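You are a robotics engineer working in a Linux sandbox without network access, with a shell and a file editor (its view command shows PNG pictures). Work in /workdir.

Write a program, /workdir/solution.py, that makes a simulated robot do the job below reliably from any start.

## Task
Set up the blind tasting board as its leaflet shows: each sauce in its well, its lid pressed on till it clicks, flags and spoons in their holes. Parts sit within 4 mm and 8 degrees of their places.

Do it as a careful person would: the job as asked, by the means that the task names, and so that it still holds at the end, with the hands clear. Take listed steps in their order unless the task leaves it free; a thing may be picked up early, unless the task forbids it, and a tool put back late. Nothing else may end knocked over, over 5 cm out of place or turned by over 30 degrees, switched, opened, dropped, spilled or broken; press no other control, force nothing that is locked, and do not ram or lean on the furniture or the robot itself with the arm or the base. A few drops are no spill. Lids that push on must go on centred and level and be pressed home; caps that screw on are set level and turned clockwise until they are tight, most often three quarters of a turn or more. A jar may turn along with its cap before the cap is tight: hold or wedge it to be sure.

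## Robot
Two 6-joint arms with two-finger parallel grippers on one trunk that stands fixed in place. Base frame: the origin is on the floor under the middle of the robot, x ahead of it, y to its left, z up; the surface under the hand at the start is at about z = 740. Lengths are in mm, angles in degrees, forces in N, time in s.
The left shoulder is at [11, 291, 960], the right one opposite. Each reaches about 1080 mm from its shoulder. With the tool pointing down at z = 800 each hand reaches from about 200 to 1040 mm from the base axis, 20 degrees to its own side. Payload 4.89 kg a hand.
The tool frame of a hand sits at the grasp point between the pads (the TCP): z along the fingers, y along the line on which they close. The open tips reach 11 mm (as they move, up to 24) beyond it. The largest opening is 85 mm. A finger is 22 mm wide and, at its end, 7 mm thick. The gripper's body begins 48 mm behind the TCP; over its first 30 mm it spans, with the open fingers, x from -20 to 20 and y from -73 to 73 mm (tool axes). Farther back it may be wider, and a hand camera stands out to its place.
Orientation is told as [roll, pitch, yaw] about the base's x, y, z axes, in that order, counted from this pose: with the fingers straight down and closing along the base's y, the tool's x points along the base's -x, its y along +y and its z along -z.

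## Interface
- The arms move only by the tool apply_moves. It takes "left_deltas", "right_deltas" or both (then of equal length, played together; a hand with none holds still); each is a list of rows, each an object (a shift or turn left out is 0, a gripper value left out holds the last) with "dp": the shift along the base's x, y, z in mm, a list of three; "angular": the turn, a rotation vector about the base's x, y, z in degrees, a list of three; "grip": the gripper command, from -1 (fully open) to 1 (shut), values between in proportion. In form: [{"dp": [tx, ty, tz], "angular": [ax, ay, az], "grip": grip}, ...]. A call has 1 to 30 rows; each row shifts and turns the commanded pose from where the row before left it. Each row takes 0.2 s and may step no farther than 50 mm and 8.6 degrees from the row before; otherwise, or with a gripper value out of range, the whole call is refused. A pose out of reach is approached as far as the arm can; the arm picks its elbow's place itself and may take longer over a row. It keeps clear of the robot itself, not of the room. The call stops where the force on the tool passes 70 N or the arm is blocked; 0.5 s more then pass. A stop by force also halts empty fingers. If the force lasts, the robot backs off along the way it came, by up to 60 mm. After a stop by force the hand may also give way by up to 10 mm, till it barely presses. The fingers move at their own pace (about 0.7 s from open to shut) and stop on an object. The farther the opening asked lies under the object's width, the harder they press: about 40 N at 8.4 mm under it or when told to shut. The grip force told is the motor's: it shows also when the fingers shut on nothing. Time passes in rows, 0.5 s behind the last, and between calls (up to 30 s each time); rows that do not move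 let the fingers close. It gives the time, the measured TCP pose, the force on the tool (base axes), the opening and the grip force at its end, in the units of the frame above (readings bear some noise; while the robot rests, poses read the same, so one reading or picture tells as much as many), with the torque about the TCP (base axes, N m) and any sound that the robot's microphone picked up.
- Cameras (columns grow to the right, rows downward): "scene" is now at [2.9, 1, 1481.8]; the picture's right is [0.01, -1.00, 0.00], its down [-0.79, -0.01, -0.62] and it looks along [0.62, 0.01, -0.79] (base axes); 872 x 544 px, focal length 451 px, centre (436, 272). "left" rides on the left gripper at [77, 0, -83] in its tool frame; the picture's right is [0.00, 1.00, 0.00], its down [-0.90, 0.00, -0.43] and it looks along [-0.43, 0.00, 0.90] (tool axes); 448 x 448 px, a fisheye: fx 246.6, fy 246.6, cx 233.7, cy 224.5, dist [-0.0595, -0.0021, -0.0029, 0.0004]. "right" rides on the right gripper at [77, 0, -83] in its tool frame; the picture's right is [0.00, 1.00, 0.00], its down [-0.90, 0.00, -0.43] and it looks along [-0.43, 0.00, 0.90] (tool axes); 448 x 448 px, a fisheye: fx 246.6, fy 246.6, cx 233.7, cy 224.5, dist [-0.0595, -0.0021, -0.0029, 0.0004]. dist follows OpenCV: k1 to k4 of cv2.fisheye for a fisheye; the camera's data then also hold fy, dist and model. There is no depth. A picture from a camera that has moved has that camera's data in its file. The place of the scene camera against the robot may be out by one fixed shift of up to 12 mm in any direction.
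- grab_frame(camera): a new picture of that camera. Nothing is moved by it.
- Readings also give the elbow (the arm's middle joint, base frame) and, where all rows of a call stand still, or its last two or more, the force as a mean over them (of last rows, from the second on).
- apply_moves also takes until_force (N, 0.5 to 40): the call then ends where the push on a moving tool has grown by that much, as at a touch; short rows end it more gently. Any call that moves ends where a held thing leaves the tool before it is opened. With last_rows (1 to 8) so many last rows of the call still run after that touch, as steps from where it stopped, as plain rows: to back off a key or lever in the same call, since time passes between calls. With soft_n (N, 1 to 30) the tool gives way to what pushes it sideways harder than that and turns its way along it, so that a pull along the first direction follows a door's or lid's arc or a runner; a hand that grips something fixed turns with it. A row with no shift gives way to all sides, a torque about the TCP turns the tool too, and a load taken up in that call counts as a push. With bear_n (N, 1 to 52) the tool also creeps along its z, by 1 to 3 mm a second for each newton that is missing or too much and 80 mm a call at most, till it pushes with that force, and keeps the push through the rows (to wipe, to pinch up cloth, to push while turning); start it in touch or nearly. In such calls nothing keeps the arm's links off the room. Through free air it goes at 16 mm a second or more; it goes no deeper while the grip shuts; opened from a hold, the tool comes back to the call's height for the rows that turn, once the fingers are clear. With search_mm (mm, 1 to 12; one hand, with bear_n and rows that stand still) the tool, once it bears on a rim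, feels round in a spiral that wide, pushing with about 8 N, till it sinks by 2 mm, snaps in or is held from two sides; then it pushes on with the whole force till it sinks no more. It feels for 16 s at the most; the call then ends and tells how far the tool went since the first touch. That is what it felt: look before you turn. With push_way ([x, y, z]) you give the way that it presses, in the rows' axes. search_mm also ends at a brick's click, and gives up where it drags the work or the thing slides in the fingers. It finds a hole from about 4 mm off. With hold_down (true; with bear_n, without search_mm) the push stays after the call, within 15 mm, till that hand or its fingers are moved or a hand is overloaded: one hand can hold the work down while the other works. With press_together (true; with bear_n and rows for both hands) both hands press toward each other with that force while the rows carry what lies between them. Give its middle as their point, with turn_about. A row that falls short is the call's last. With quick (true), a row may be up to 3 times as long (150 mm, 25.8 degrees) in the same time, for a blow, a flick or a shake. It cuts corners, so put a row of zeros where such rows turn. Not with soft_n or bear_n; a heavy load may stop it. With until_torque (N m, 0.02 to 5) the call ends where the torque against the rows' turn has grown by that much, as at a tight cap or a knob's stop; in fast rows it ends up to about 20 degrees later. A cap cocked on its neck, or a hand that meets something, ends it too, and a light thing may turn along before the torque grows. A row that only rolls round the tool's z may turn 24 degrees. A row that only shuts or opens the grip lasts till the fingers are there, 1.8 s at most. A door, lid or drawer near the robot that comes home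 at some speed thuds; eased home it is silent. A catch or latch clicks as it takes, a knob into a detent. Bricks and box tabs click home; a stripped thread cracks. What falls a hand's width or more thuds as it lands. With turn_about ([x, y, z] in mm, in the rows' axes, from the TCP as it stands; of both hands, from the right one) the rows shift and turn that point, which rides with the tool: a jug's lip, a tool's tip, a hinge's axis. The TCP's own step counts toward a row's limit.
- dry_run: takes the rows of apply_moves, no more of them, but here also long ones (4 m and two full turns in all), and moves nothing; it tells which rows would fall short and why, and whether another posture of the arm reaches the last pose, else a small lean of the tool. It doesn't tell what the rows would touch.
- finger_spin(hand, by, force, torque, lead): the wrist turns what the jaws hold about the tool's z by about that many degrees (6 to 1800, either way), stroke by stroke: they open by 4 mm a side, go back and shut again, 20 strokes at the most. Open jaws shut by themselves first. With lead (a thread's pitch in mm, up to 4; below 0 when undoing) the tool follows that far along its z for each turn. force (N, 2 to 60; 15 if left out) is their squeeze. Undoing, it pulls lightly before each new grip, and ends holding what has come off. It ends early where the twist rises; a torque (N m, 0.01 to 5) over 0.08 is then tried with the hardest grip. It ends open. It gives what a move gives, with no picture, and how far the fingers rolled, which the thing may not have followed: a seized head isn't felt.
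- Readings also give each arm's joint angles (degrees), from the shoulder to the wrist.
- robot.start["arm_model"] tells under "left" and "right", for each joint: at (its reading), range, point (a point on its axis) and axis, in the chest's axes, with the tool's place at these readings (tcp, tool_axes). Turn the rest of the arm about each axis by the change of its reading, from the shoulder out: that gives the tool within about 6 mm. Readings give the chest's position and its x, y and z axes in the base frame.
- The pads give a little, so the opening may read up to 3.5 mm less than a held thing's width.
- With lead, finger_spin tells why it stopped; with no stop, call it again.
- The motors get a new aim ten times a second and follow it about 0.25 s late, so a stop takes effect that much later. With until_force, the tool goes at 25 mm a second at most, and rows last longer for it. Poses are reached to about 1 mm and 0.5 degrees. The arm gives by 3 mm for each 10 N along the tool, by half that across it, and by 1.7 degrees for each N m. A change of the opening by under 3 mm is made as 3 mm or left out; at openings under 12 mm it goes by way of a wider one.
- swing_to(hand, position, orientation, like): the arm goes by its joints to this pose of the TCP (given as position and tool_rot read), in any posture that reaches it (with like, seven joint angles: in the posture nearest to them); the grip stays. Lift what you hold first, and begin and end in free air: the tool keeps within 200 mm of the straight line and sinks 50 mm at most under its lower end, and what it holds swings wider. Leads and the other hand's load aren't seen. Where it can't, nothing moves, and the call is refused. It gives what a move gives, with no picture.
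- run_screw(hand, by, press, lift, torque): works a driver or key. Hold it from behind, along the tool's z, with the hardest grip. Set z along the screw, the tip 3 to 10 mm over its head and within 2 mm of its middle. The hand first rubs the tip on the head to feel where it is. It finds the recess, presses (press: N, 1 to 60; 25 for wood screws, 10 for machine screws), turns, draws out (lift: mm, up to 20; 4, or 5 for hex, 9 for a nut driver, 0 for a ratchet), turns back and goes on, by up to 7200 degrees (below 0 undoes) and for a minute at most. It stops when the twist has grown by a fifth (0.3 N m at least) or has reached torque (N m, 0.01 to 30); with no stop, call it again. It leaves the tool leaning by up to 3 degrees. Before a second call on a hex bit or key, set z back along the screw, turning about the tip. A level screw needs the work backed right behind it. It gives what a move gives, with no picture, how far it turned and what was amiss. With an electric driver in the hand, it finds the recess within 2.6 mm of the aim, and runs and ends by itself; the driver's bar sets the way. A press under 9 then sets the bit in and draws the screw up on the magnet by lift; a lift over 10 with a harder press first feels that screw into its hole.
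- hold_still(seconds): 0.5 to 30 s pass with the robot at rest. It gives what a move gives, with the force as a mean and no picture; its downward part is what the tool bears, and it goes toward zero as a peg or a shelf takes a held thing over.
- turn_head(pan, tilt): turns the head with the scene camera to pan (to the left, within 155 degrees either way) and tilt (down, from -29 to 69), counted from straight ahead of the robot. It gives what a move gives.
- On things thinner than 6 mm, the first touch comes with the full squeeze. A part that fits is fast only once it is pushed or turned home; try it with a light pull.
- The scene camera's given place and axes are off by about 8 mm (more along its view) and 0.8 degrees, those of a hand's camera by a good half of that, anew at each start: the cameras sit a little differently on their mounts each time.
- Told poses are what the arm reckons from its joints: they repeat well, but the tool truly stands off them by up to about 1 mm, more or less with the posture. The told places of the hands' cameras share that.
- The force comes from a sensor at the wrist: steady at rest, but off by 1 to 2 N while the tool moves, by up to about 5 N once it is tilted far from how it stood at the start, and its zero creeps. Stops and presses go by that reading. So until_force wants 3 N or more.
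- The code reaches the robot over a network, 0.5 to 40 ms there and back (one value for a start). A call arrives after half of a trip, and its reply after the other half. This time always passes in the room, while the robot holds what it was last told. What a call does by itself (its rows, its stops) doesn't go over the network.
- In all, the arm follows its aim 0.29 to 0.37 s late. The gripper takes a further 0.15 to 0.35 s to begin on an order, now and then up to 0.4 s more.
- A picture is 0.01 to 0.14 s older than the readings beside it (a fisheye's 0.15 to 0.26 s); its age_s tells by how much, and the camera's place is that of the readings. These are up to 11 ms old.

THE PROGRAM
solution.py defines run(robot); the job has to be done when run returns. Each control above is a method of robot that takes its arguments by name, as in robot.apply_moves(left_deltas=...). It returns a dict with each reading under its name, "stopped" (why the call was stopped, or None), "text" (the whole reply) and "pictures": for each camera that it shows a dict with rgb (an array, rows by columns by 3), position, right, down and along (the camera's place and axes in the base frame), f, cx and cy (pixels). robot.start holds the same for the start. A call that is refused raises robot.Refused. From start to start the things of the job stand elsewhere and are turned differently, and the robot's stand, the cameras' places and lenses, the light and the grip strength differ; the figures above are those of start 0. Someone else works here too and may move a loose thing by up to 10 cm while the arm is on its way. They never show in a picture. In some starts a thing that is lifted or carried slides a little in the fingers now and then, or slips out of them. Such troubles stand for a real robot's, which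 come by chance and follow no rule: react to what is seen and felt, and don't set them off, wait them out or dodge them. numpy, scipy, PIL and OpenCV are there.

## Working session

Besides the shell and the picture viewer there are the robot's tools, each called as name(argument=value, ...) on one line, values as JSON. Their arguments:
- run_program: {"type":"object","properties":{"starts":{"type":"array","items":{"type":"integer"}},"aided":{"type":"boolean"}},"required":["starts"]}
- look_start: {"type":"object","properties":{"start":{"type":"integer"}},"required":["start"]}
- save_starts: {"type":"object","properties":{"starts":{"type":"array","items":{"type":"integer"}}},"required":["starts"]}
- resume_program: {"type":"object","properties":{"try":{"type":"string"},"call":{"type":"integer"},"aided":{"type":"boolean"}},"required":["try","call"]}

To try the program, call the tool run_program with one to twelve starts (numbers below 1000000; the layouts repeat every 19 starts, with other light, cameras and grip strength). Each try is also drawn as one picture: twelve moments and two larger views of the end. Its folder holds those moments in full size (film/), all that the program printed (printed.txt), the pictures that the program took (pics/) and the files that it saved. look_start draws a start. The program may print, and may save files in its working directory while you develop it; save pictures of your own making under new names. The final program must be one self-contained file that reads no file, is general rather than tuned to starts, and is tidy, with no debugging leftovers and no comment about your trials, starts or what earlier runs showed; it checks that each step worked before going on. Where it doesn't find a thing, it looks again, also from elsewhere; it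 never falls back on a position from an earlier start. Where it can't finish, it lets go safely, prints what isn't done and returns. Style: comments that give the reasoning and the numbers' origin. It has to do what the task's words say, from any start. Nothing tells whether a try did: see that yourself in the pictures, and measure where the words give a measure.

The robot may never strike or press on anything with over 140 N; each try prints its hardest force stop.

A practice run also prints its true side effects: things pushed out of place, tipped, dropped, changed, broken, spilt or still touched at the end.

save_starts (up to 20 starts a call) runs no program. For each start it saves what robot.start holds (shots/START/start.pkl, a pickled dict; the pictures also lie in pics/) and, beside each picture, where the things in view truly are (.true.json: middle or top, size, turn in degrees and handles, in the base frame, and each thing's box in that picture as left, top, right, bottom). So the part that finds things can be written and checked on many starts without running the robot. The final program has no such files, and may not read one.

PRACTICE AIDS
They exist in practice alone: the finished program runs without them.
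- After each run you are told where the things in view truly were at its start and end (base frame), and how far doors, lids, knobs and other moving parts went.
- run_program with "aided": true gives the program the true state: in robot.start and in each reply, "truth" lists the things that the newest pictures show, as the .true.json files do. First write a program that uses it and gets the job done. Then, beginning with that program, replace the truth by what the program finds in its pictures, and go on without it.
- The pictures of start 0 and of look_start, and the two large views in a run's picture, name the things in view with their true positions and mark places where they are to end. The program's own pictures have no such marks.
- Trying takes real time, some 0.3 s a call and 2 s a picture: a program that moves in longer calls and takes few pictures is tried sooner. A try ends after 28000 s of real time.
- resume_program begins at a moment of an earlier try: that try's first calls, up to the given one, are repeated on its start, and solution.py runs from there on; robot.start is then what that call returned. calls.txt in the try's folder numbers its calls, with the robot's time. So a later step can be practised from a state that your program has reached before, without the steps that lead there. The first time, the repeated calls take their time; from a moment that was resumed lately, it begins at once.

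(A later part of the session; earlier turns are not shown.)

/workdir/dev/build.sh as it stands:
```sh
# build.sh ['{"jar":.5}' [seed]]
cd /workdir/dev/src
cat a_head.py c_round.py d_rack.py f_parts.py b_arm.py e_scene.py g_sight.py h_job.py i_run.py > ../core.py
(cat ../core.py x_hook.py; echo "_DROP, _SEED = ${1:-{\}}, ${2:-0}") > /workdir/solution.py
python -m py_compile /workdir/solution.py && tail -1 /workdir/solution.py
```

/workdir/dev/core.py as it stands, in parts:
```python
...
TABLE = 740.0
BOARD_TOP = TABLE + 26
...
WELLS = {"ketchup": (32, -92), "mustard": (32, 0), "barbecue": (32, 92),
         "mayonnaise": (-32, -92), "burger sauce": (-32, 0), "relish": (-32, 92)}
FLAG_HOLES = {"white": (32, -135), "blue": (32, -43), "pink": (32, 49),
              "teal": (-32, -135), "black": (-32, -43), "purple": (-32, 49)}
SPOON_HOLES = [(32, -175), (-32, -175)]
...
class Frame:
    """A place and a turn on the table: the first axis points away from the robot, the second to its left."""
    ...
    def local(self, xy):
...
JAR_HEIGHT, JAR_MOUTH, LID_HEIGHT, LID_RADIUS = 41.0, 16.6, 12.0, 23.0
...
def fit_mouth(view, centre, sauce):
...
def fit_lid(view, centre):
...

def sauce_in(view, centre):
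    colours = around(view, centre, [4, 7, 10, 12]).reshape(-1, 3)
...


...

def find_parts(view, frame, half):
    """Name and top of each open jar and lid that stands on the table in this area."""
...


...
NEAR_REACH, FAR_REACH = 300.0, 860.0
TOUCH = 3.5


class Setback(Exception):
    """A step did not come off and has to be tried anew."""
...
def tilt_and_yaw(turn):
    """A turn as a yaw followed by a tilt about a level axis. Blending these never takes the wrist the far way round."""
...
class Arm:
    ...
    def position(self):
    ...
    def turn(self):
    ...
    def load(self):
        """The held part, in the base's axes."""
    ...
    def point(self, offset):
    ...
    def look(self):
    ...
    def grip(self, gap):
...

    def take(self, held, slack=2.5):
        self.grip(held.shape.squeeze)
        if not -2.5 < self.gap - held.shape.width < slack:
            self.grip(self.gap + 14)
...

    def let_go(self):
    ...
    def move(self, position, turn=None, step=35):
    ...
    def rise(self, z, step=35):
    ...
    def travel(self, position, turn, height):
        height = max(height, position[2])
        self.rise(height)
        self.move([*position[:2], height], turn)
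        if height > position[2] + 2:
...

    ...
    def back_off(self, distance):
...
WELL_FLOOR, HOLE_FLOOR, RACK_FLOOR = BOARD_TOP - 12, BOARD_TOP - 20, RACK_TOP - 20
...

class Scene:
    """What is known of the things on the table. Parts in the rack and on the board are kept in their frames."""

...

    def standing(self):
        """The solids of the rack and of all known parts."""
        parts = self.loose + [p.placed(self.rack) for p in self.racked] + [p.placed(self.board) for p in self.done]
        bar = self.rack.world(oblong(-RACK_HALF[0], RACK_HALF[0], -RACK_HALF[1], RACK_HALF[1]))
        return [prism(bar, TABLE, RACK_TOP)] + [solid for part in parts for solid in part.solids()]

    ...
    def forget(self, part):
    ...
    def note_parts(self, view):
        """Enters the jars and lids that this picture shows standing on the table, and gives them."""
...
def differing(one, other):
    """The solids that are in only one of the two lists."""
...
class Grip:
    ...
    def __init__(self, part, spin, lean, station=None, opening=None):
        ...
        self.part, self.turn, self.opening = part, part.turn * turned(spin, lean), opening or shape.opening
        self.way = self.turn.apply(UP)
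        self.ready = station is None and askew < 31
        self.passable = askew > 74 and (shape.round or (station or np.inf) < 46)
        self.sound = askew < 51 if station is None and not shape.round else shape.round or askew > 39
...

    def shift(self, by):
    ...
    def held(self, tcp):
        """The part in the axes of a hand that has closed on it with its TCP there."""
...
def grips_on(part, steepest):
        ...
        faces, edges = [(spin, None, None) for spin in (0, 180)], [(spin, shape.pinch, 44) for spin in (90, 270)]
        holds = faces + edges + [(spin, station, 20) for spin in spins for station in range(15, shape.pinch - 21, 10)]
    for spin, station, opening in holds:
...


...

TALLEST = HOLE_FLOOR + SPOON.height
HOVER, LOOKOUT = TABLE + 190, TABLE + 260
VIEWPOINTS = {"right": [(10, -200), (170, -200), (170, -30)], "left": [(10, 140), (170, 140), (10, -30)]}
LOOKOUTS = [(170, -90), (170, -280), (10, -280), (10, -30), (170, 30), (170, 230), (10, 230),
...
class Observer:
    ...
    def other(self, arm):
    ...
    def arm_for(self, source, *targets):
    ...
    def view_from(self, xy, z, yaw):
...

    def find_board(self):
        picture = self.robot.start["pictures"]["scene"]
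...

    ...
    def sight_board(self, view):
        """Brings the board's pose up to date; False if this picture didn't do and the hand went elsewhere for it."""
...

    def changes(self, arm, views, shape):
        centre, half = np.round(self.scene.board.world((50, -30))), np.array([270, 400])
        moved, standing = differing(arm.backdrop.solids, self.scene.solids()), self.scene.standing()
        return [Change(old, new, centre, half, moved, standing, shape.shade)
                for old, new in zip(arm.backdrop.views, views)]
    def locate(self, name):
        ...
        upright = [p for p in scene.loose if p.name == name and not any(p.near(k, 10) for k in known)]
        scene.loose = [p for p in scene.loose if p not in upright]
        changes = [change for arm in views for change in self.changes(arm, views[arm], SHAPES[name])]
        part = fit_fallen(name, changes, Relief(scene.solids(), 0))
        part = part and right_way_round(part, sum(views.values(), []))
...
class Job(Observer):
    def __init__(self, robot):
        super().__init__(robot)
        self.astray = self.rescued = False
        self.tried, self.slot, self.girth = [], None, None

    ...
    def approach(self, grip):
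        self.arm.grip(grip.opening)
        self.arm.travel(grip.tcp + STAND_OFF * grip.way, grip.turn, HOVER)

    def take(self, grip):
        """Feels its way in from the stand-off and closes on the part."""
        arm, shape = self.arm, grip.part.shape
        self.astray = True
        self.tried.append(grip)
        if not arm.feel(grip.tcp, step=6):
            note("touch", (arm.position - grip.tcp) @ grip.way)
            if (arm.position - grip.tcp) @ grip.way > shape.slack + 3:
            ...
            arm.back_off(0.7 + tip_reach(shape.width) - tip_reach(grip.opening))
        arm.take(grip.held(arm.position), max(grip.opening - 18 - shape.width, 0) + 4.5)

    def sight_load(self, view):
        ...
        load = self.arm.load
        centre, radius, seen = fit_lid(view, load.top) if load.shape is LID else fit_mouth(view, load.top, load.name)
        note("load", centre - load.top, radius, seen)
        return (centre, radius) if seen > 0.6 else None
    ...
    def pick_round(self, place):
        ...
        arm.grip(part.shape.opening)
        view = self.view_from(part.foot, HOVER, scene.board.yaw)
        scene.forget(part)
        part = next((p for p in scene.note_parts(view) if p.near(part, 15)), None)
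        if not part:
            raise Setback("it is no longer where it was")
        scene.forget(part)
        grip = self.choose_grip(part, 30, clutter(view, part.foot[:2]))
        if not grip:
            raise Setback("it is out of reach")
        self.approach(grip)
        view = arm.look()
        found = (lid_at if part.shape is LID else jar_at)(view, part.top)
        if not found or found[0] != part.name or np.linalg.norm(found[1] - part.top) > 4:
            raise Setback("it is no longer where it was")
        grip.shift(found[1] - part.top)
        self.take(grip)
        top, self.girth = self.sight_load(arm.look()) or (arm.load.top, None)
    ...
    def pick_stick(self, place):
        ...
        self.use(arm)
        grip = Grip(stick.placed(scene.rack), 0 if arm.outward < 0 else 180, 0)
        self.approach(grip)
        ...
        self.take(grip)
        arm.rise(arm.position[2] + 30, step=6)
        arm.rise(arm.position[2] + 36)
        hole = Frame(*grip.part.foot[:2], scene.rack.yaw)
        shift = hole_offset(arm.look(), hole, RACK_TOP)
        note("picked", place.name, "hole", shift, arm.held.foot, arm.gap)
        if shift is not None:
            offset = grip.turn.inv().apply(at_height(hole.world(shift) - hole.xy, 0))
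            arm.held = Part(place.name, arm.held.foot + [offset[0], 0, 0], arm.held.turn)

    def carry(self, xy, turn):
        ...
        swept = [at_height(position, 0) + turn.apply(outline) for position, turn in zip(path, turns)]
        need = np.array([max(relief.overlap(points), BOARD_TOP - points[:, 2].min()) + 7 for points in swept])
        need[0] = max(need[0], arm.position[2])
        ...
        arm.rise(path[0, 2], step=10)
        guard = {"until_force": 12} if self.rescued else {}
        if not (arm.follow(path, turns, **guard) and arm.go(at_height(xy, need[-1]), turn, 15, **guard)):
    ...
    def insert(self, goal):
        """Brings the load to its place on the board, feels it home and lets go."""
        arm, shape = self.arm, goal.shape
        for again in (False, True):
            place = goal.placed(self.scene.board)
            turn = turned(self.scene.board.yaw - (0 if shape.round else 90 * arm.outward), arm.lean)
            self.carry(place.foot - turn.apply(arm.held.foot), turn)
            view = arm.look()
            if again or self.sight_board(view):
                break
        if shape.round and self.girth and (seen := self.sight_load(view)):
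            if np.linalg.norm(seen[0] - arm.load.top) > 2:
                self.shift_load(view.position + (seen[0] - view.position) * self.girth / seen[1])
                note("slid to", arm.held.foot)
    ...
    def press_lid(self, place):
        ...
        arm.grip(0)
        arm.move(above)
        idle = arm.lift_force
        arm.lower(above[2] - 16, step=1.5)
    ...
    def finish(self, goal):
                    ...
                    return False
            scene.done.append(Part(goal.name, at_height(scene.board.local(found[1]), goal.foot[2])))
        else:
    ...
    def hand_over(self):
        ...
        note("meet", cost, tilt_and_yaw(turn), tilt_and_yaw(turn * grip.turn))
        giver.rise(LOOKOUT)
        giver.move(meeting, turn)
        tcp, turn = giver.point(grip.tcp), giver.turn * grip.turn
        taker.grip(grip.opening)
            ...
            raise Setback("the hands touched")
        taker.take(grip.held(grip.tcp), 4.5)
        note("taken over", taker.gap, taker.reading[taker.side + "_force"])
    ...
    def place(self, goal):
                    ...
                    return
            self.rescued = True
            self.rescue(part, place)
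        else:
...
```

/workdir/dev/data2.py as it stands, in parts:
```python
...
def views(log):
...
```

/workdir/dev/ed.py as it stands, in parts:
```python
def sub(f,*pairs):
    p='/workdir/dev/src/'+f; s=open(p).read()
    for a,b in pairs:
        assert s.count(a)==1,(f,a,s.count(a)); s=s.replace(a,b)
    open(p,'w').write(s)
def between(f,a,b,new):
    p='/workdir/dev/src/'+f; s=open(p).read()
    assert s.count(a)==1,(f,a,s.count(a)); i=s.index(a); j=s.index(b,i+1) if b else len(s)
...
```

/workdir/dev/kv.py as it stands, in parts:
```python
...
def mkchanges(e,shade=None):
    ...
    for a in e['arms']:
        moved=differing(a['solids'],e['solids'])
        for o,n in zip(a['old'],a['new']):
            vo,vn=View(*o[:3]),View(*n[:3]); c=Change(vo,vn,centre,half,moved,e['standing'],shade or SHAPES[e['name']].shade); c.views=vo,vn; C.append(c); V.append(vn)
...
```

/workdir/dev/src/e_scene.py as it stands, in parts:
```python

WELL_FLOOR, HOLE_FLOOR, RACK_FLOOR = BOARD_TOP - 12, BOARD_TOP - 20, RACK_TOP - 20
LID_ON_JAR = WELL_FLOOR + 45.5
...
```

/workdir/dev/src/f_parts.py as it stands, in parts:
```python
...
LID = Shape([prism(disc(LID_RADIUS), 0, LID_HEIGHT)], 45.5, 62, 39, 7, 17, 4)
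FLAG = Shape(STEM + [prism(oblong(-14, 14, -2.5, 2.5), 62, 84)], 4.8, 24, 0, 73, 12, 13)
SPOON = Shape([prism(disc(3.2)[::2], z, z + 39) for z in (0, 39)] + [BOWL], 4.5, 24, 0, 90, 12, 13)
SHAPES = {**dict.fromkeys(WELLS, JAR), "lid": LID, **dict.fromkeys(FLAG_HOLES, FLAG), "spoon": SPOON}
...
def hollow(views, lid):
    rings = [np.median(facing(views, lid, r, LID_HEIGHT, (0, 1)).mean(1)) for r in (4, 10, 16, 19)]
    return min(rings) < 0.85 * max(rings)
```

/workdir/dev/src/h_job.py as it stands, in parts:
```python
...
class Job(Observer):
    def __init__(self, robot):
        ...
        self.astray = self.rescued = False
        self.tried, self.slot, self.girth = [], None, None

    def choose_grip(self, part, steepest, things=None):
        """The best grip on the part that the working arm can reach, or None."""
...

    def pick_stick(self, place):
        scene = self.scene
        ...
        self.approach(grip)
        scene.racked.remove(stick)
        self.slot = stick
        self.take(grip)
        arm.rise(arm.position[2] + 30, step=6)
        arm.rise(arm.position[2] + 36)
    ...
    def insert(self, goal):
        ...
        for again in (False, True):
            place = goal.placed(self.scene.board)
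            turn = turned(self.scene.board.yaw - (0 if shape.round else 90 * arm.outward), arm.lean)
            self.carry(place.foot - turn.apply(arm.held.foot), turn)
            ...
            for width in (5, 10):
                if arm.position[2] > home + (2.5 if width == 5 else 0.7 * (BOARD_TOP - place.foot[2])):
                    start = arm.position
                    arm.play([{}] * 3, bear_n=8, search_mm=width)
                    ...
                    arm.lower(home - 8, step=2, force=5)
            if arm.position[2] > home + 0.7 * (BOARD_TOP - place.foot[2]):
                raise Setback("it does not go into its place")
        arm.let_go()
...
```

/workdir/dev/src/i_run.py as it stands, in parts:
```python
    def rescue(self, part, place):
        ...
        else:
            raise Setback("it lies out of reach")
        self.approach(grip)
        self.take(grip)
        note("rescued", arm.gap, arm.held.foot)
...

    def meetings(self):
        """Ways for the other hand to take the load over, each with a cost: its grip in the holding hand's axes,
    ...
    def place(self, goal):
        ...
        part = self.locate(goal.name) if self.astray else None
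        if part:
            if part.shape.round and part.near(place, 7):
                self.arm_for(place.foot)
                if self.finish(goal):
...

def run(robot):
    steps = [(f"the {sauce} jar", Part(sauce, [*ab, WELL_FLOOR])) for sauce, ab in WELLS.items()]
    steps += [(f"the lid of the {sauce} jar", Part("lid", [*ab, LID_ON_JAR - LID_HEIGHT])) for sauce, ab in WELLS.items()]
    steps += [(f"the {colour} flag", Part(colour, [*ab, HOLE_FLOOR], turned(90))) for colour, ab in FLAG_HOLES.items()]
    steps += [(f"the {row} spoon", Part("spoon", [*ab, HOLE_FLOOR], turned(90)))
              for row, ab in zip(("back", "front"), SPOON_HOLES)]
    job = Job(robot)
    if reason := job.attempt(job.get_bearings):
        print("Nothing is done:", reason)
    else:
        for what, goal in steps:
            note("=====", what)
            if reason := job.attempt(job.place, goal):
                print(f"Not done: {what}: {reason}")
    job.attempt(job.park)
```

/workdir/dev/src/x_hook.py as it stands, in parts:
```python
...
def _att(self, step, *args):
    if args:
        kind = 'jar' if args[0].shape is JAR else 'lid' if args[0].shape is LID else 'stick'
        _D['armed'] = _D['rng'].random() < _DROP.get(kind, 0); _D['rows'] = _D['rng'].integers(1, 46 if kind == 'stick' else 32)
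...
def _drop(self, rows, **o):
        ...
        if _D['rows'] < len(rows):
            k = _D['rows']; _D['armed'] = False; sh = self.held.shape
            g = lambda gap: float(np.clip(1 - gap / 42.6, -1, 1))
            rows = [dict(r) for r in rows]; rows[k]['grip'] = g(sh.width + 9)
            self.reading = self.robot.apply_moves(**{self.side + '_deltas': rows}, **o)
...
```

View /workdir/dev/m1.png

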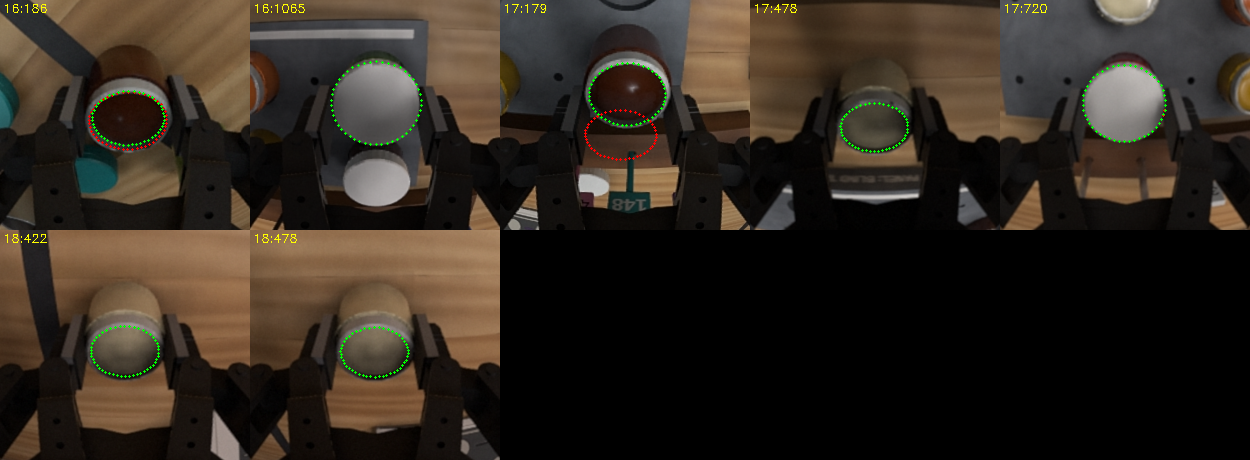

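```bash
cd /workdir/dev; python - <<'E'
from ed import *
sub('e_scene.py',
('''    def standing(self):
        """The solids of the rack and of all known parts."""
        parts = self.loose + [p.placed(self.rack) for p in self.racked] + [p.placed(self.board) for p in self.done]
''','''    def parts(self):
        return self.loose + [p.placed(self.rack) for p in self.racked] + [p.placed(self.board) for p in self.done]

    def standing(self):
        """The solids of the rack and of all known parts."""
'''),
("[solid for part in parts for solid in part.solids()]","solids_of(self.parts())"),
("class Scene:",'''def solids_of(parts):
    return [solid for part in parts for solid in part.solids()]


class Scene:'''),
("        self.way = self.turn.apply(UP)\n","        self.way = self.turn.apply(UP)\n        self.widest = 31 if station == shape.pinch and not shape.round else shape.width + 4.5\n"),
("[(spin, station, 20) for spin in spins for station in range(15, shape.pinch - 21, 10)]","[(spin, station, 20) for spin in spins for station in range(8, shape.pinch - 21, 7)]"),
)
sub('f_parts.py',("4.8, 24, 0, 73","4.8, 36, 0, 73"),("4.5, 24, 0, 90","4.5, 36, 0, 90"))
sub('b_arm.py',
('''    def take(self, held, slack=2.5):
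        self.grip(held.shape.squeeze)
        if not -2.5 < self.gap - held.shape.width < slack:''','''    def take(self, held, widest):
        self.grip(held.shape.squeeze)
        if not held.shape.width - 2.5 < self.gap < widest:'''),
('''        self.rise(height)
''','''        self.rise(min(height, HOVER))
'''),
("TOUCH = 3.5\n","TOUCH = 3.5\nHOVER, LOOKOUT = TABLE + 190, TABLE + 260\n"))
sub('g_sight.py',("TALLEST = HOLE_FLOOR + SPOON.height\nHOVER, LOOKOUT = TABLE + 190, TABLE + 260\n",""),
('''    def find_board(self):''','''    def views_of(self, xy, z):
        """Pictures from over a spot and then from beside it: the lamp's glare can hide a sauce from one place."""
        for aside in ((0, 0), (0, 45), (0, -45)):
            yield self.view_from(xy[:2] + aside, z, self.scene.board.yaw)

    def find_board(self):'''),
('''    def changes(self, arm, views, shape):''','''    def changes(self, arm, views, shape, unsteady=()):'''),
("moved, standing = differing(arm.backdrop.solids, self.scene.solids()), self.scene.standing()","moved = differing(arm.backdrop.solids, self.scene.solids()) + solids_of(unsteady)"),
("half, moved, standing, shape.shade)","half, moved, self.scene.standing(), shape.shade)"),
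('''        scene.loose = [p for p in scene.loose if p not in upright]
        changes = [change for arm in views for change in self.changes(arm, views[arm], SHAPES[name])]
''','''        if upright and SHAPES[name] is JAR:
            return None
        scene.loose = [p for p in scene.loose if p not in upright]
        sticks = [p for p in scene.parts() if not p.shape.round]
        changes = [change for arm in views for change in self.changes(arm, views[arm], SHAPES[name], sticks)]
'''))
sub('c_round.py',('''def sauce_in(''','''def fit_top(view, centre, name):
    return fit_lid(view, centre) if name == "lid" else fit_mouth(view, centre, name)


def sauce_in('''),
('''def find_parts(''','''def top_near(view, name, top, reach):
    """The middle of the top of such a jar or lid, if one shows within that reach of this point."""
    found = (lid_at if name == "lid" else jar_at)(view, top)
    return found[1] if found and found[0] == name and np.linalg.norm(found[1] - top) < reach else None


def find_parts('''))
sub('h_job.py',
("self.astray = self.rescued = False\n","self.astray = False\n"),
('''        self.arm.grip(grip.opening)
        self.arm.travel(''','''        self.tried.append(grip)
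        self.arm.grip(grip.opening)
        self.arm.travel('''),
('''        self.astray = True
        self.tried.append(grip)
''','''        self.astray = True
'''),
("max(grip.opening - 18 - shape.width, 0) + 4.5)","grip.widest)"),
('''        centre, radius, seen = fit_lid(view, load.top) if load.shape is LID else fit_mouth(view, load.top, load.name)
''','''        fits = [fit_top(view, load.top + self.arm.turn.apply([x, 0, 0]), load.name) for x in (0, -7, 7, -14, 14, -21)]
        centre, radius, seen = max(fits, key=lambda fit: fit[2] + 0.12 * (fit is fits[0]))
'''),
('''        view = self.view_from(part.foot, HOVER, scene.board.yaw)
        scene.forget(part)
        part = next((p for p in scene.note_parts(view) if p.near(part, 15)), None)
        if not part:
            raise Setback("it is no longer where it was")
        scene.forget(part)
''','''        scene.forget(part)
        for view in self.views_of(part.foot, HOVER):
            if seen := [p for p in scene.note_parts(view) if p.near(part, 15)]:
                break
        else:
            raise Setback("it is no longer where it was")
        part = seen[0]
        scene.forget(part)
'''),
('''        view = arm.look()
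        found = (lid_at if part.shape is LID else jar_at)(view, part.top)
        if not found or found[0] != part.name or np.linalg.norm(found[1] - part.top) > 4:
            raise Setback("it is no longer where it was")
        grip.shift(found[1] - part.top)
''','''        top = top_near(arm.look(), part.name, part.top, 4)
        if top is None:
            raise Setback("it is no longer where it was")
        grip.shift(top - part.top)
'''),
("0 if arm.outward < 0 else 180, 0)","90 + 90 * arm.outward + (0, 0, 30, -30)[len(self.tried) % 4], 0)"),
('''        arm.rise(arm.position[2] + 30, step=6)
        arm.rise(arm.position[2] + 36)
''','''        try:
            arm.rise(arm.position[2] + 30, step=6)
            arm.rise(arm.position[2] + 36)
        except Setback:
            scene.racked.insert(0, stick)
            self.astray = False
            raise
'''),
("points[:, 2].min()) + 7 for","points[:, 2].min()) + 12 for"),
("if self.rescued else {}","if len(self.tried) > 1 else {}"),
("        arm.move(above)\n","        arm.travel(above, arm.turn, TABLE + 150)\n"),
('''            for again in (False, True):
                view = self.view_from(goal.placed(scene.board).foot, TABLE + 150, scene.board.yaw)
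                if again or self.sight_board(view):
                    break
            place = goal.placed(scene.board)
            found = (lid_at if goal.shape is LID else jar_at)(view, place.top)
            note("seen", found and (found[0], found[1] - place.top))
            if not found or found[0] != goal.name or np.linalg.norm(found[1] - place.top) > (3 if goal.shape is JAR else 4.5):
                return False
''','''            for view in self.views_of(goal.placed(scene.board).foot, TABLE + 150):
                self.sight_board(view)
                place = goal.placed(scene.board)
                top = top_near(view, goal.name, place.top, 3 if goal.shape is JAR else 4.5)
                note("seen", top is not None and top - place.top)
                if top is not None:
                    break
            else:
                return False
'''),
("scene.board.local(found[1])","scene.board.local(top)"))
sub('i_run.py',
("grip.held(grip.tcp), 4.5)","grip.held(grip.tcp), grip.widest)"),
('''        giver.rise(LOOKOUT)
        giver.move(meeting, turn)
''','''        giver.travel(meeting, turn, HOVER)
'''),
("            self.rescued = True\n",""),
("self.astray = self.rescued = False","self.astray = False"))
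sub('../kv.py',("        moved=differing(a['solids'],e['solids'])\n","        moved=differing(a['solids'],e['solids'])+[s for s in e['standing'][1:] if len(s) in (8,16,24) and e['tag']=='locate']\n"))
sub('../t_loc.py',("SKIP=","SKIP=[('016_start16',n) for n in (1235,1260,1285,1310,1333,1356,1379,1571,1598,1621,1671,1723)]+[('016_start18',n) for n in (1515,1540,1564,1589,1640,1768,1801,1826,1852,1884,1919,1946,1980)]+"))
E
bash build.sh; python -c "
import core
print([[len(p) for p in s.pieces] for s in (core.JAR,core.LID,core.FLAG,core.SPOON)])"; time python t_loc.py '016*' stick 2>&1 | grep -v Warn
```

```text
_DROP, _SEED = {}, 0
[[32, 32], [32], [16, 16, 8], [16, 16, 24]]
01616 1209 pink | old [557.9 224.9 786. ] t11 a0 | new None | T ([570.0, 178.0, 786.0], 7, -69.0)
01616 1429 teal | old None | new None | T ([567.0, 228.0, 786.0], 5, -89.0)
01616 1469 teal | old None | new None | T ([567.0, 228.0, 786.0], 5, -90.0)
01616 1546 black | old [444.   40.8 767.3] t92 a2316 | new [444.1  40.8 767.7] t90 a2316 | T ([444.0, 41.0, 769.0], 90, -9.0)
01616 1647 black | old [443.9  40.7 767.4] t92 a2302 | new [443.9  40.7 767.5] t91 a2302 | T ([444.0, 41.0, 769.0], 90, -9.0)
01616 1697 black | old [444.2  40.4 767. ] t91 a2292 | new [444.1  40.4 767.1] t90 a2292 | T ([444.0, 41.0, 769.0], 90, -9.0)
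01617 1098 blue | old [457.6 242.  758.5] t100 a6055 | new [457.6 242.  758.5] t100 a6055 | T ([455.0, 243.0, 756.0], 109, 94.0)
01617 1210 pink | old [433.6 139.2 790.2] t3 a4186 | new [433.6 139.2 790.2] t3 a4186 | T ([434.0, 139.0, 788.0], 4, -91.0)
01617 1428 spoon | old None | new None | T ([435.0, -84.0, 800.0], 4, -90.0)
01617 1482 spoon | old [354.3 -97.3 766.5] t94 a3463 | new [354.9 -97.2 766.3] t94 a3468 | T ([355.0, -96.0, 769.0], 90, -79.0)
01617 1527 spoon | old [ 400.4 -210.4  742.8] t91 a5125 | new [ 400.1 -210.6  743.3] t92 a5181 | T ([400.0, -211.0, 743.0], 90, 0.0)
01618 1467 black | old [451.3 -30.6 773.4] t79 a3816 | new [451.2 -30.7 773.6] t80 a3816 | T ([451.0, -30.0, 776.0], 80, -19.0)
01618 1492 black | old [451.2 -31.6 773.4] t79 a3756 | new [451.2 -31.6 773.5] t79 a3750 | T ([451.0, -30.0, 776.0], 80, -19.0)
01618 1615 black | old [450.9 -31.9 772.9] t81 a3826 | new [451.1 -31.6 773.6] t80 a3831 | T ([451.0, -30.0, 776.0], 80, -19.0)
01619 1049 white | old None | new None | T ([688.0, -83.0, 786.0], 3, -94.0)
01619 1150 blue | old [636.7 102.  760.5] t66 a6239 | new [636.7 102.  760.5] t66 a6239 | T ([637.0, 102.0, 759.0], 66, -71.0)
01619 1193 blue | old [482.3 249.2 746.1] t93 a4830 | new [482.3 249.2 746.1] t93 a4830 | T ([482.0, 250.0, 743.0], 90, -2.0)
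01619 1357 black | old [519.1  -6.8 787.4] t3 a3060 | new [519.1  -6.8 787.4] t3 a3060 | T ([519.0, -7.0, 788.0], 4, -90.0)
01619 1439 purple | old [521.5  85.2 789. ] t4 a3491 | new [521.5  85.2 789. ] t4 a3491 | T ([522.0, 85.0, 788.0], 5, -90.0)
real	1m14.549s
user	1m13.390s
sys	0m2.100s
```

```bash
cd /workdir/dev; cat src/d_rack.py | head -20; python - <<'E'
from ed import *
sub('h_job.py',
("        self.tried, self.slot, self.girth = [], None, None\n","        self.tried, self.slot, self.girth = [], None, None\n        self.todo, self.jolted = [], []\n"),
('''    def pick_stick(self, place):''','''    def facing_stick(self, stick, askew=0):
        return Grip(stick, 90 + 90 * self.arm.outward + askew, 0)

    def pinch(self, stick):
        """Closes on the plate or bowl of a standing stick. It may have spun in its hole, so later tries come askew."""
        grip = self.facing_stick(stick, (0, 0, 30, -30)[len(self.tried) % 4])
        self.approach(grip)
        self.take(grip)
        return grip

    def pick_stick(self, place):'''),
('''        grip = Grip(stick.placed(scene.rack), 90 + 90 * arm.outward + (0, 0, 30, -30)[len(self.tried) % 4], 0)
        self.approach(grip)
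        scene.racked.remove(stick)
        self.slot = stick
        self.take(grip)
''','''        scene.racked.remove(stick)
        self.slot, self.astray = stick, True
        grip = self.pinch(stick.placed(scene.rack))
'''),
('''        place = goal.placed(self.scene.board)
        home = ''','''        self.seat(goal.placed(self.scene.board))

    def seat(self, place):
        arm, shape = self.arm, place.shape
        depth = WELL_DEPTH if shape is JAR else HOLE_DEPTH
        home = '''),
("0.7 * (BOARD_TOP - place.foot[2])):\n                    start","0.7 * depth):\n                    start"),
("0.7 * (BOARD_TOP - place.foot[2]):\n                raise","0.7 * depth:\n                raise"))
sub('e_scene.py',("WELL_FLOOR, HOLE_FLOOR, RACK_FLOOR = BOARD_TOP - 12, BOARD_TOP - 20, RACK_TOP - 20","WELL_DEPTH, HOLE_DEPTH = 12, 20\nWELL_FLOOR, HOLE_FLOOR, RACK_FLOOR = BOARD_TOP - WELL_DEPTH, BOARD_TOP - HOLE_DEPTH, RACK_TOP - HOLE_DEPTH"))
sub('i_run.py',
('''        else:
            raise Setback("it lies out of reach")
''','''        else:
            self.make_room(part)
            raise Setback("it lies out of reach")
'''),
('''    def meetings(self):''','''    def make_room(self, part):
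        """Takes the placed stick that stands nearest to the part's stem back to the rack, to be set again later."""
        scene = self.scene

        def distance(other, frame):
            return np.linalg.norm((other.placed(frame).foot - part.foot - 30 * part.axis)[:2])

        near = [p for p in scene.done if not p.shape.round and distance(p, scene.board) < 75]
        if not near:
            return
        stick = min(near, key=lambda p: distance(p, scene.board))
        taken = [p.foot[:2] for p in (*scene.racked, self.slot)]
        slot = min((Part(stick.name, [*ab, RACK_FLOOR], turned(90)) for ab in RACK_SLOTS
                    if not any(np.allclose(ab, other) for other in taken)), key=lambda p: distance(p, scene.rack))
        place = slot.placed(scene.rack)
        arm = self.arm_for(part.foot, place.foot)
        self.tried = self.tried[:1]
        self.pinch(stick.placed(scene.board))
        scene.done.remove(stick)
        self.todo.insert(0, stick)
        arm.rise(arm.position[2] + 30, step=6)
        turn = self.facing_stick(place).turn
        self.carry(place.foot - turn.apply(arm.held.foot), turn)
        self.seat(place)
        scene.racked.append(slot)
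        note("made room", stick.name)

    def straighten(self, goal):
        """A falling part may have spun a placed stick in its round hole: a pinch puts it back in line."""
        place = goal.placed(self.scene.board)
        arm = self.arm_for(place.foot)
        self.pinch(place)
        arm.move(arm.position, self.facing_stick(place).turn)
        note("straightened", goal.name, arm.gap)
        arm.let_go()
        arm.back_off(30)

    def meetings(self):'''),
('''        if part:
            if part.shape.round''','''        if part:
            self.jolted = [p for p in scene.done if not p.shape.round]
            if part.shape.round'''))
between('i_run.py','def run(robot):',None,'''def run(robot):
    steps = {Part(sauce, [*ab, WELL_FLOOR]): f"the {sauce} jar" for sauce, ab in WELLS.items()}
    steps |= {Part("lid", [*ab, LID_ON_JAR - LID_HEIGHT]): f"the lid of the {sauce} jar" for sauce, ab in WELLS.items()}
    steps |= {Part(colour, [*ab, HOLE_FLOOR], turned(90)): f"the {colour} flag" for colour, ab in FLAG_HOLES.items()}
    steps |= {Part("spoon", [*ab, HOLE_FLOOR], turned(90)): f"the {row} spoon"
              for row, ab in zip(("back", "front"), SPOON_HOLES)}
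    job = Job(robot)
    if reason := job.attempt(job.get_bearings):
        print("Nothing is done:", reason)
    else:
        job.todo = list(steps)
    while job.todo:
        goal = job.todo.pop(0)
        note("=====", steps[goal])
        if reason := job.attempt(job.place, goal):
            print(f"Not done: {steps[goal]}: {reason}")
    for goal in job.jolted:
        if goal in job.scene.done and (reason := job.attempt(job.straighten, goal)):
            print(f"Not checked for its turn: {steps[goal]}: {reason}")
    job.attempt(job.park)
''')
sub('x_hook.py',("    if args:\n        kind","    _D['armed'] = False\n    if step.__name__ == 'place':\n        kind"))
E
bash build.sh
cat > t_grip.py <<'E'
from t_loc import *
for run,e in cases('016*','stick'):
    if (run[-2:],e['n']) not in (('16',1546),('18',1467)): continue
    part=mkpart(e['part']); b=Frame(*e['board']); S=e['solids']; print(run,b.local(part.foot),b.local(part.top))
    stem=part.foot+30*part.axis; d=lambda s:np.linalg.norm(s.mean(0)[:2]-stem[:2])
    ds=sorted({round(d(s)) for s in S if len(s)==8 and s[:,2].min()>800})
    for k in range(4):
        keepS=[s for s in S if not (len(s) in (8,16) and s[:,2].max()>775 and k and d(s)<ds[k-1]+1)]
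        G=sorted(ranked_grips(part,keepS,55,None),key=lambda g:g[0])
        print(k,ds[:k],len(G),[(round(c),g.passable,tilt_and_yaw(g.turn).round(),g.held(g.tcp).foot.round()) for c,g in G[:2]])
E
python t_grip.py
```

```text
RACK_TOP, RACK_HALF = TABLE + 24, np.array([21.0, 172.0])
RACK_SLOTS = [(0, 154 - 44 * k) for k in range(8)]
FLAG_COLOURS = {"white": (118, 112, 108), "blue": (48, 59, 98), "pink": (98, 52, 65),
                "teal": (31, 73, 70), "black": (30, 27, 27), "purple": (74, 50, 83)}
NO_FLAG = (100, 82, 66)


def find_rack(view, frame, half):
    plan = Plan(view, frame, np.add(half, 200), RACK_TOP - 12, 2.5)
    rgb = plan.rgb
    hue = (rgb[..., 1] - rgb[..., 2]) / np.maximum(rgb[..., 0] - rgb[..., 2], 1)
    brown = (hue > 0.05) & (hue < 0.43) & (pallor(rgb) < 0.82) & (rgb[..., 0] > rgb[..., 1])
    brown = brown.astype(np.float32)
    offsets = np.moveaxis(np.mgrid[-80:81, -80:81], 0, -1) * plan.step
    outline = -RACK_HALF[0], RACK_HALF[0], -RACK_HALF[1], RACK_HALF[1]
    green = np.log(rgb[..., 1] + 4)
    best = (0.0, None)
    for yaw in range(-36, 37, 2):
_DROP, _SEED = {}, 0
016_start16 [ -1.52 -55.73] [ -14.83 -138.64]
0 [] 0 []
1 [56] 0 []
2 [56, 57] 0 []
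3 [56, 57, 63] 0 []
016_start18 [  4.32 -26.61] [  -6.82 -108.44]
0 [] 0 []
1 [34] 16 [(48, True, array([ -1., -15.,  85.]), array([ 22.,  -0., -16.])), (49, True, array([ -1., -15., -95.]), array([-22.,   0., -16.]))]
2 [34, 85] 16 [(48, True, array([ -1., -15.,  85.]), array([ 22.,  -0., -16.])), (49, True, array([ -1., -15., -95.]), array([-22.,   0., -16.]))]
3 [34, 85, 86] 16 [(48, True, array([ -1., -15.,  85.]), array([ 22.,  -0., -16.])), (49, True, array([ -1., -15., -95.]), array([-22.,   0., -16.]))]
```

```bash
cd /workdir/dev; python - <<'E'
from ed import *
sub('e_scene.py',("[(spin, station, 20) for spin in spins for station in range(8, shape.pinch - 21, 7)]","[(spin, station, 17) for spin in spins for station in range(1, shape.pinch - 21, 6)]"))
E
bash build.sh; time python t_grip.py
```

```text
_DROP, _SEED = {}, 0
016_start16 [ -1.52 -55.73] [ -14.83 -138.64]
0 [] 0 []
1 [56] 0 []
2 [56, 57] 2 [(59, True, array([ 0.,  0., 81.]), array([  1.,   0., -12.])), (60, True, array([ -0.,  -0., -99.]), array([ -1.,  -0., -12.]))]
3 [56, 57, 63] 2 [(59, True, array([ 0.,  0., 81.]), array([  1.,   0., -12.])), (60, True, array([ -0.,  -0., -99.]), array([ -1.,  -0., -12.]))]
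016_start18 [  4.32 -26.61] [  -6.82 -108.44]
0 [] 0 []
1 [34] 22 [(35, True, array([-0.,  0., 82.]), array([ 19.,  -0., -15.])), (35, True, array([ -0.,  -0., -98.]), array([-19.,   0., -15.]))]
2 [34, 85] 22 [(35, True, array([-0.,  0., 82.]), array([ 19.,  -0., -15.])), (35, True, array([ -0.,  -0., -98.]), array([-19.,   0., -15.]))]
3 [34, 85, 86] 22 [(35, True, array([-0.,  0., 82.]), array([ 19.,  -0., -15.])), (35, True, array([ -0.,  -0., -98.]), array([-19.,   0., -15.]))]
real	0m1.819s
user	0m1.620s
sys	0m0.283s
```

```bash
cd /workdir/dev; python - <<'E'
from ed import *
sub('i_run.py',('''        near = [p for p in scene.done if not p.shape.round and distance(p, scene.board) < 75]
        if not near:
            return
        stick = min(near, key=lambda p: distance(p, scene.board))
''','''        def frees(stick):
            return any(ranked_grips(part, differing(scene.solids(), stick.placed(scene.board).solids()), 55, None))

        near = [p for p in scene.done if not p.shape.round and distance(p, scene.board) < 90]
        if not near:
            return
        stick = min(near, key=lambda p: (not frees(p), distance(p, scene.board)))
'''))
sub('f_parts.py',('''    rings = [np.median(facing(views, lid, r, LID_HEIGHT, (0, 1)).mean(1)) for r in (4, 10, 16, 19)]
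    return min(rings) < 0.85 * max(rings)''','''    rings = [facing(views, lid, r, LID_HEIGHT, (0, 1)) for r in (4, 10, 16, 19)]
    lights = [np.median(ring.mean(1)) for ring in rings if len(ring)]
    return bool(lights) and min(lights) < 0.85 * max(lights)'''))
E
bash build.sh '{"jar":.12,"lid":.12,"stick":.25}' 1; python -m pyflakes core.py 2>/dev/null | grep -v "'note'\|'keep'"; cat ns.py
```

```text
_DROP, _SEED = {"jar":.12,"lid":.12,"stick":.25}, 1
"""ns.py RUN...: compact story of each part that had trouble"""
import sys,re,glob
for pat in sys.argv[1:]:
  for d in sorted(glob.glob('/workdir/runs/'+pat)):
    T=open(d+'/notes.txt').read().split('===== '); print('##',d.split('/')[-1], 'TRACEBACK' if 'Traceback' in T[-1] else '')
    for t in T[1:]:
        if 'SETBACK' not in t: continue
        L=t.split('\n'); out=[]
        for l in L[1:]:
            m=re.match(r'\[(\d+)\] (.*)',l)
            if not m: continue
            n,l=m.groups()
            if l.startswith('locate'):
                a=re.search(r"array\(\[(.*?)\]\), 'tilt', (\d+)",l); tr=re.search(r'TRUTH \[\(\[(.*?)\], (\d+)',l)
                if a and tr:
                    p=[float(x) for x in a[1].split(',')]; q=[float(x) for x in tr[1].split(',')]
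                    s=f"L{n}(z{q[2]:.0f} t{tr[2]}/{a[2]} e{sum((x-y)**2 for x,y in zip(p,q))**.5:.0f}{' up' if 'extra [a' in l else ''})"
                else: s=f"L{n}(None{' up' if 'extra [a' in l else ''})" if not a else f'L{n}(no truth)'
            elif l.startswith('FORCED'): s='DROP'
            elif l.startswith('SETBACK'):
                if 'slipped' in l and out and out[-1]=='DROP': continue
                s='!'+' '.join(l.split()[-3:]) if 'put down' not in l else ''
            elif l.startswith('rescued'): s='grab'
            elif l.startswith('taken over'): s='over'
            elif l.startswith('put down'): s='down'
            elif l.startswith('searched'): s='search'
            elif l.startswith('STOP') and 'sank' not in l: s='STOP'
            else: continue
            if s: out.append(s)
        print('  ',L[0][4:].replace('lid of the','lid').replace(' jar',''),':',' '.join(out[:13]),'...' if len(out)>13 else '')
```

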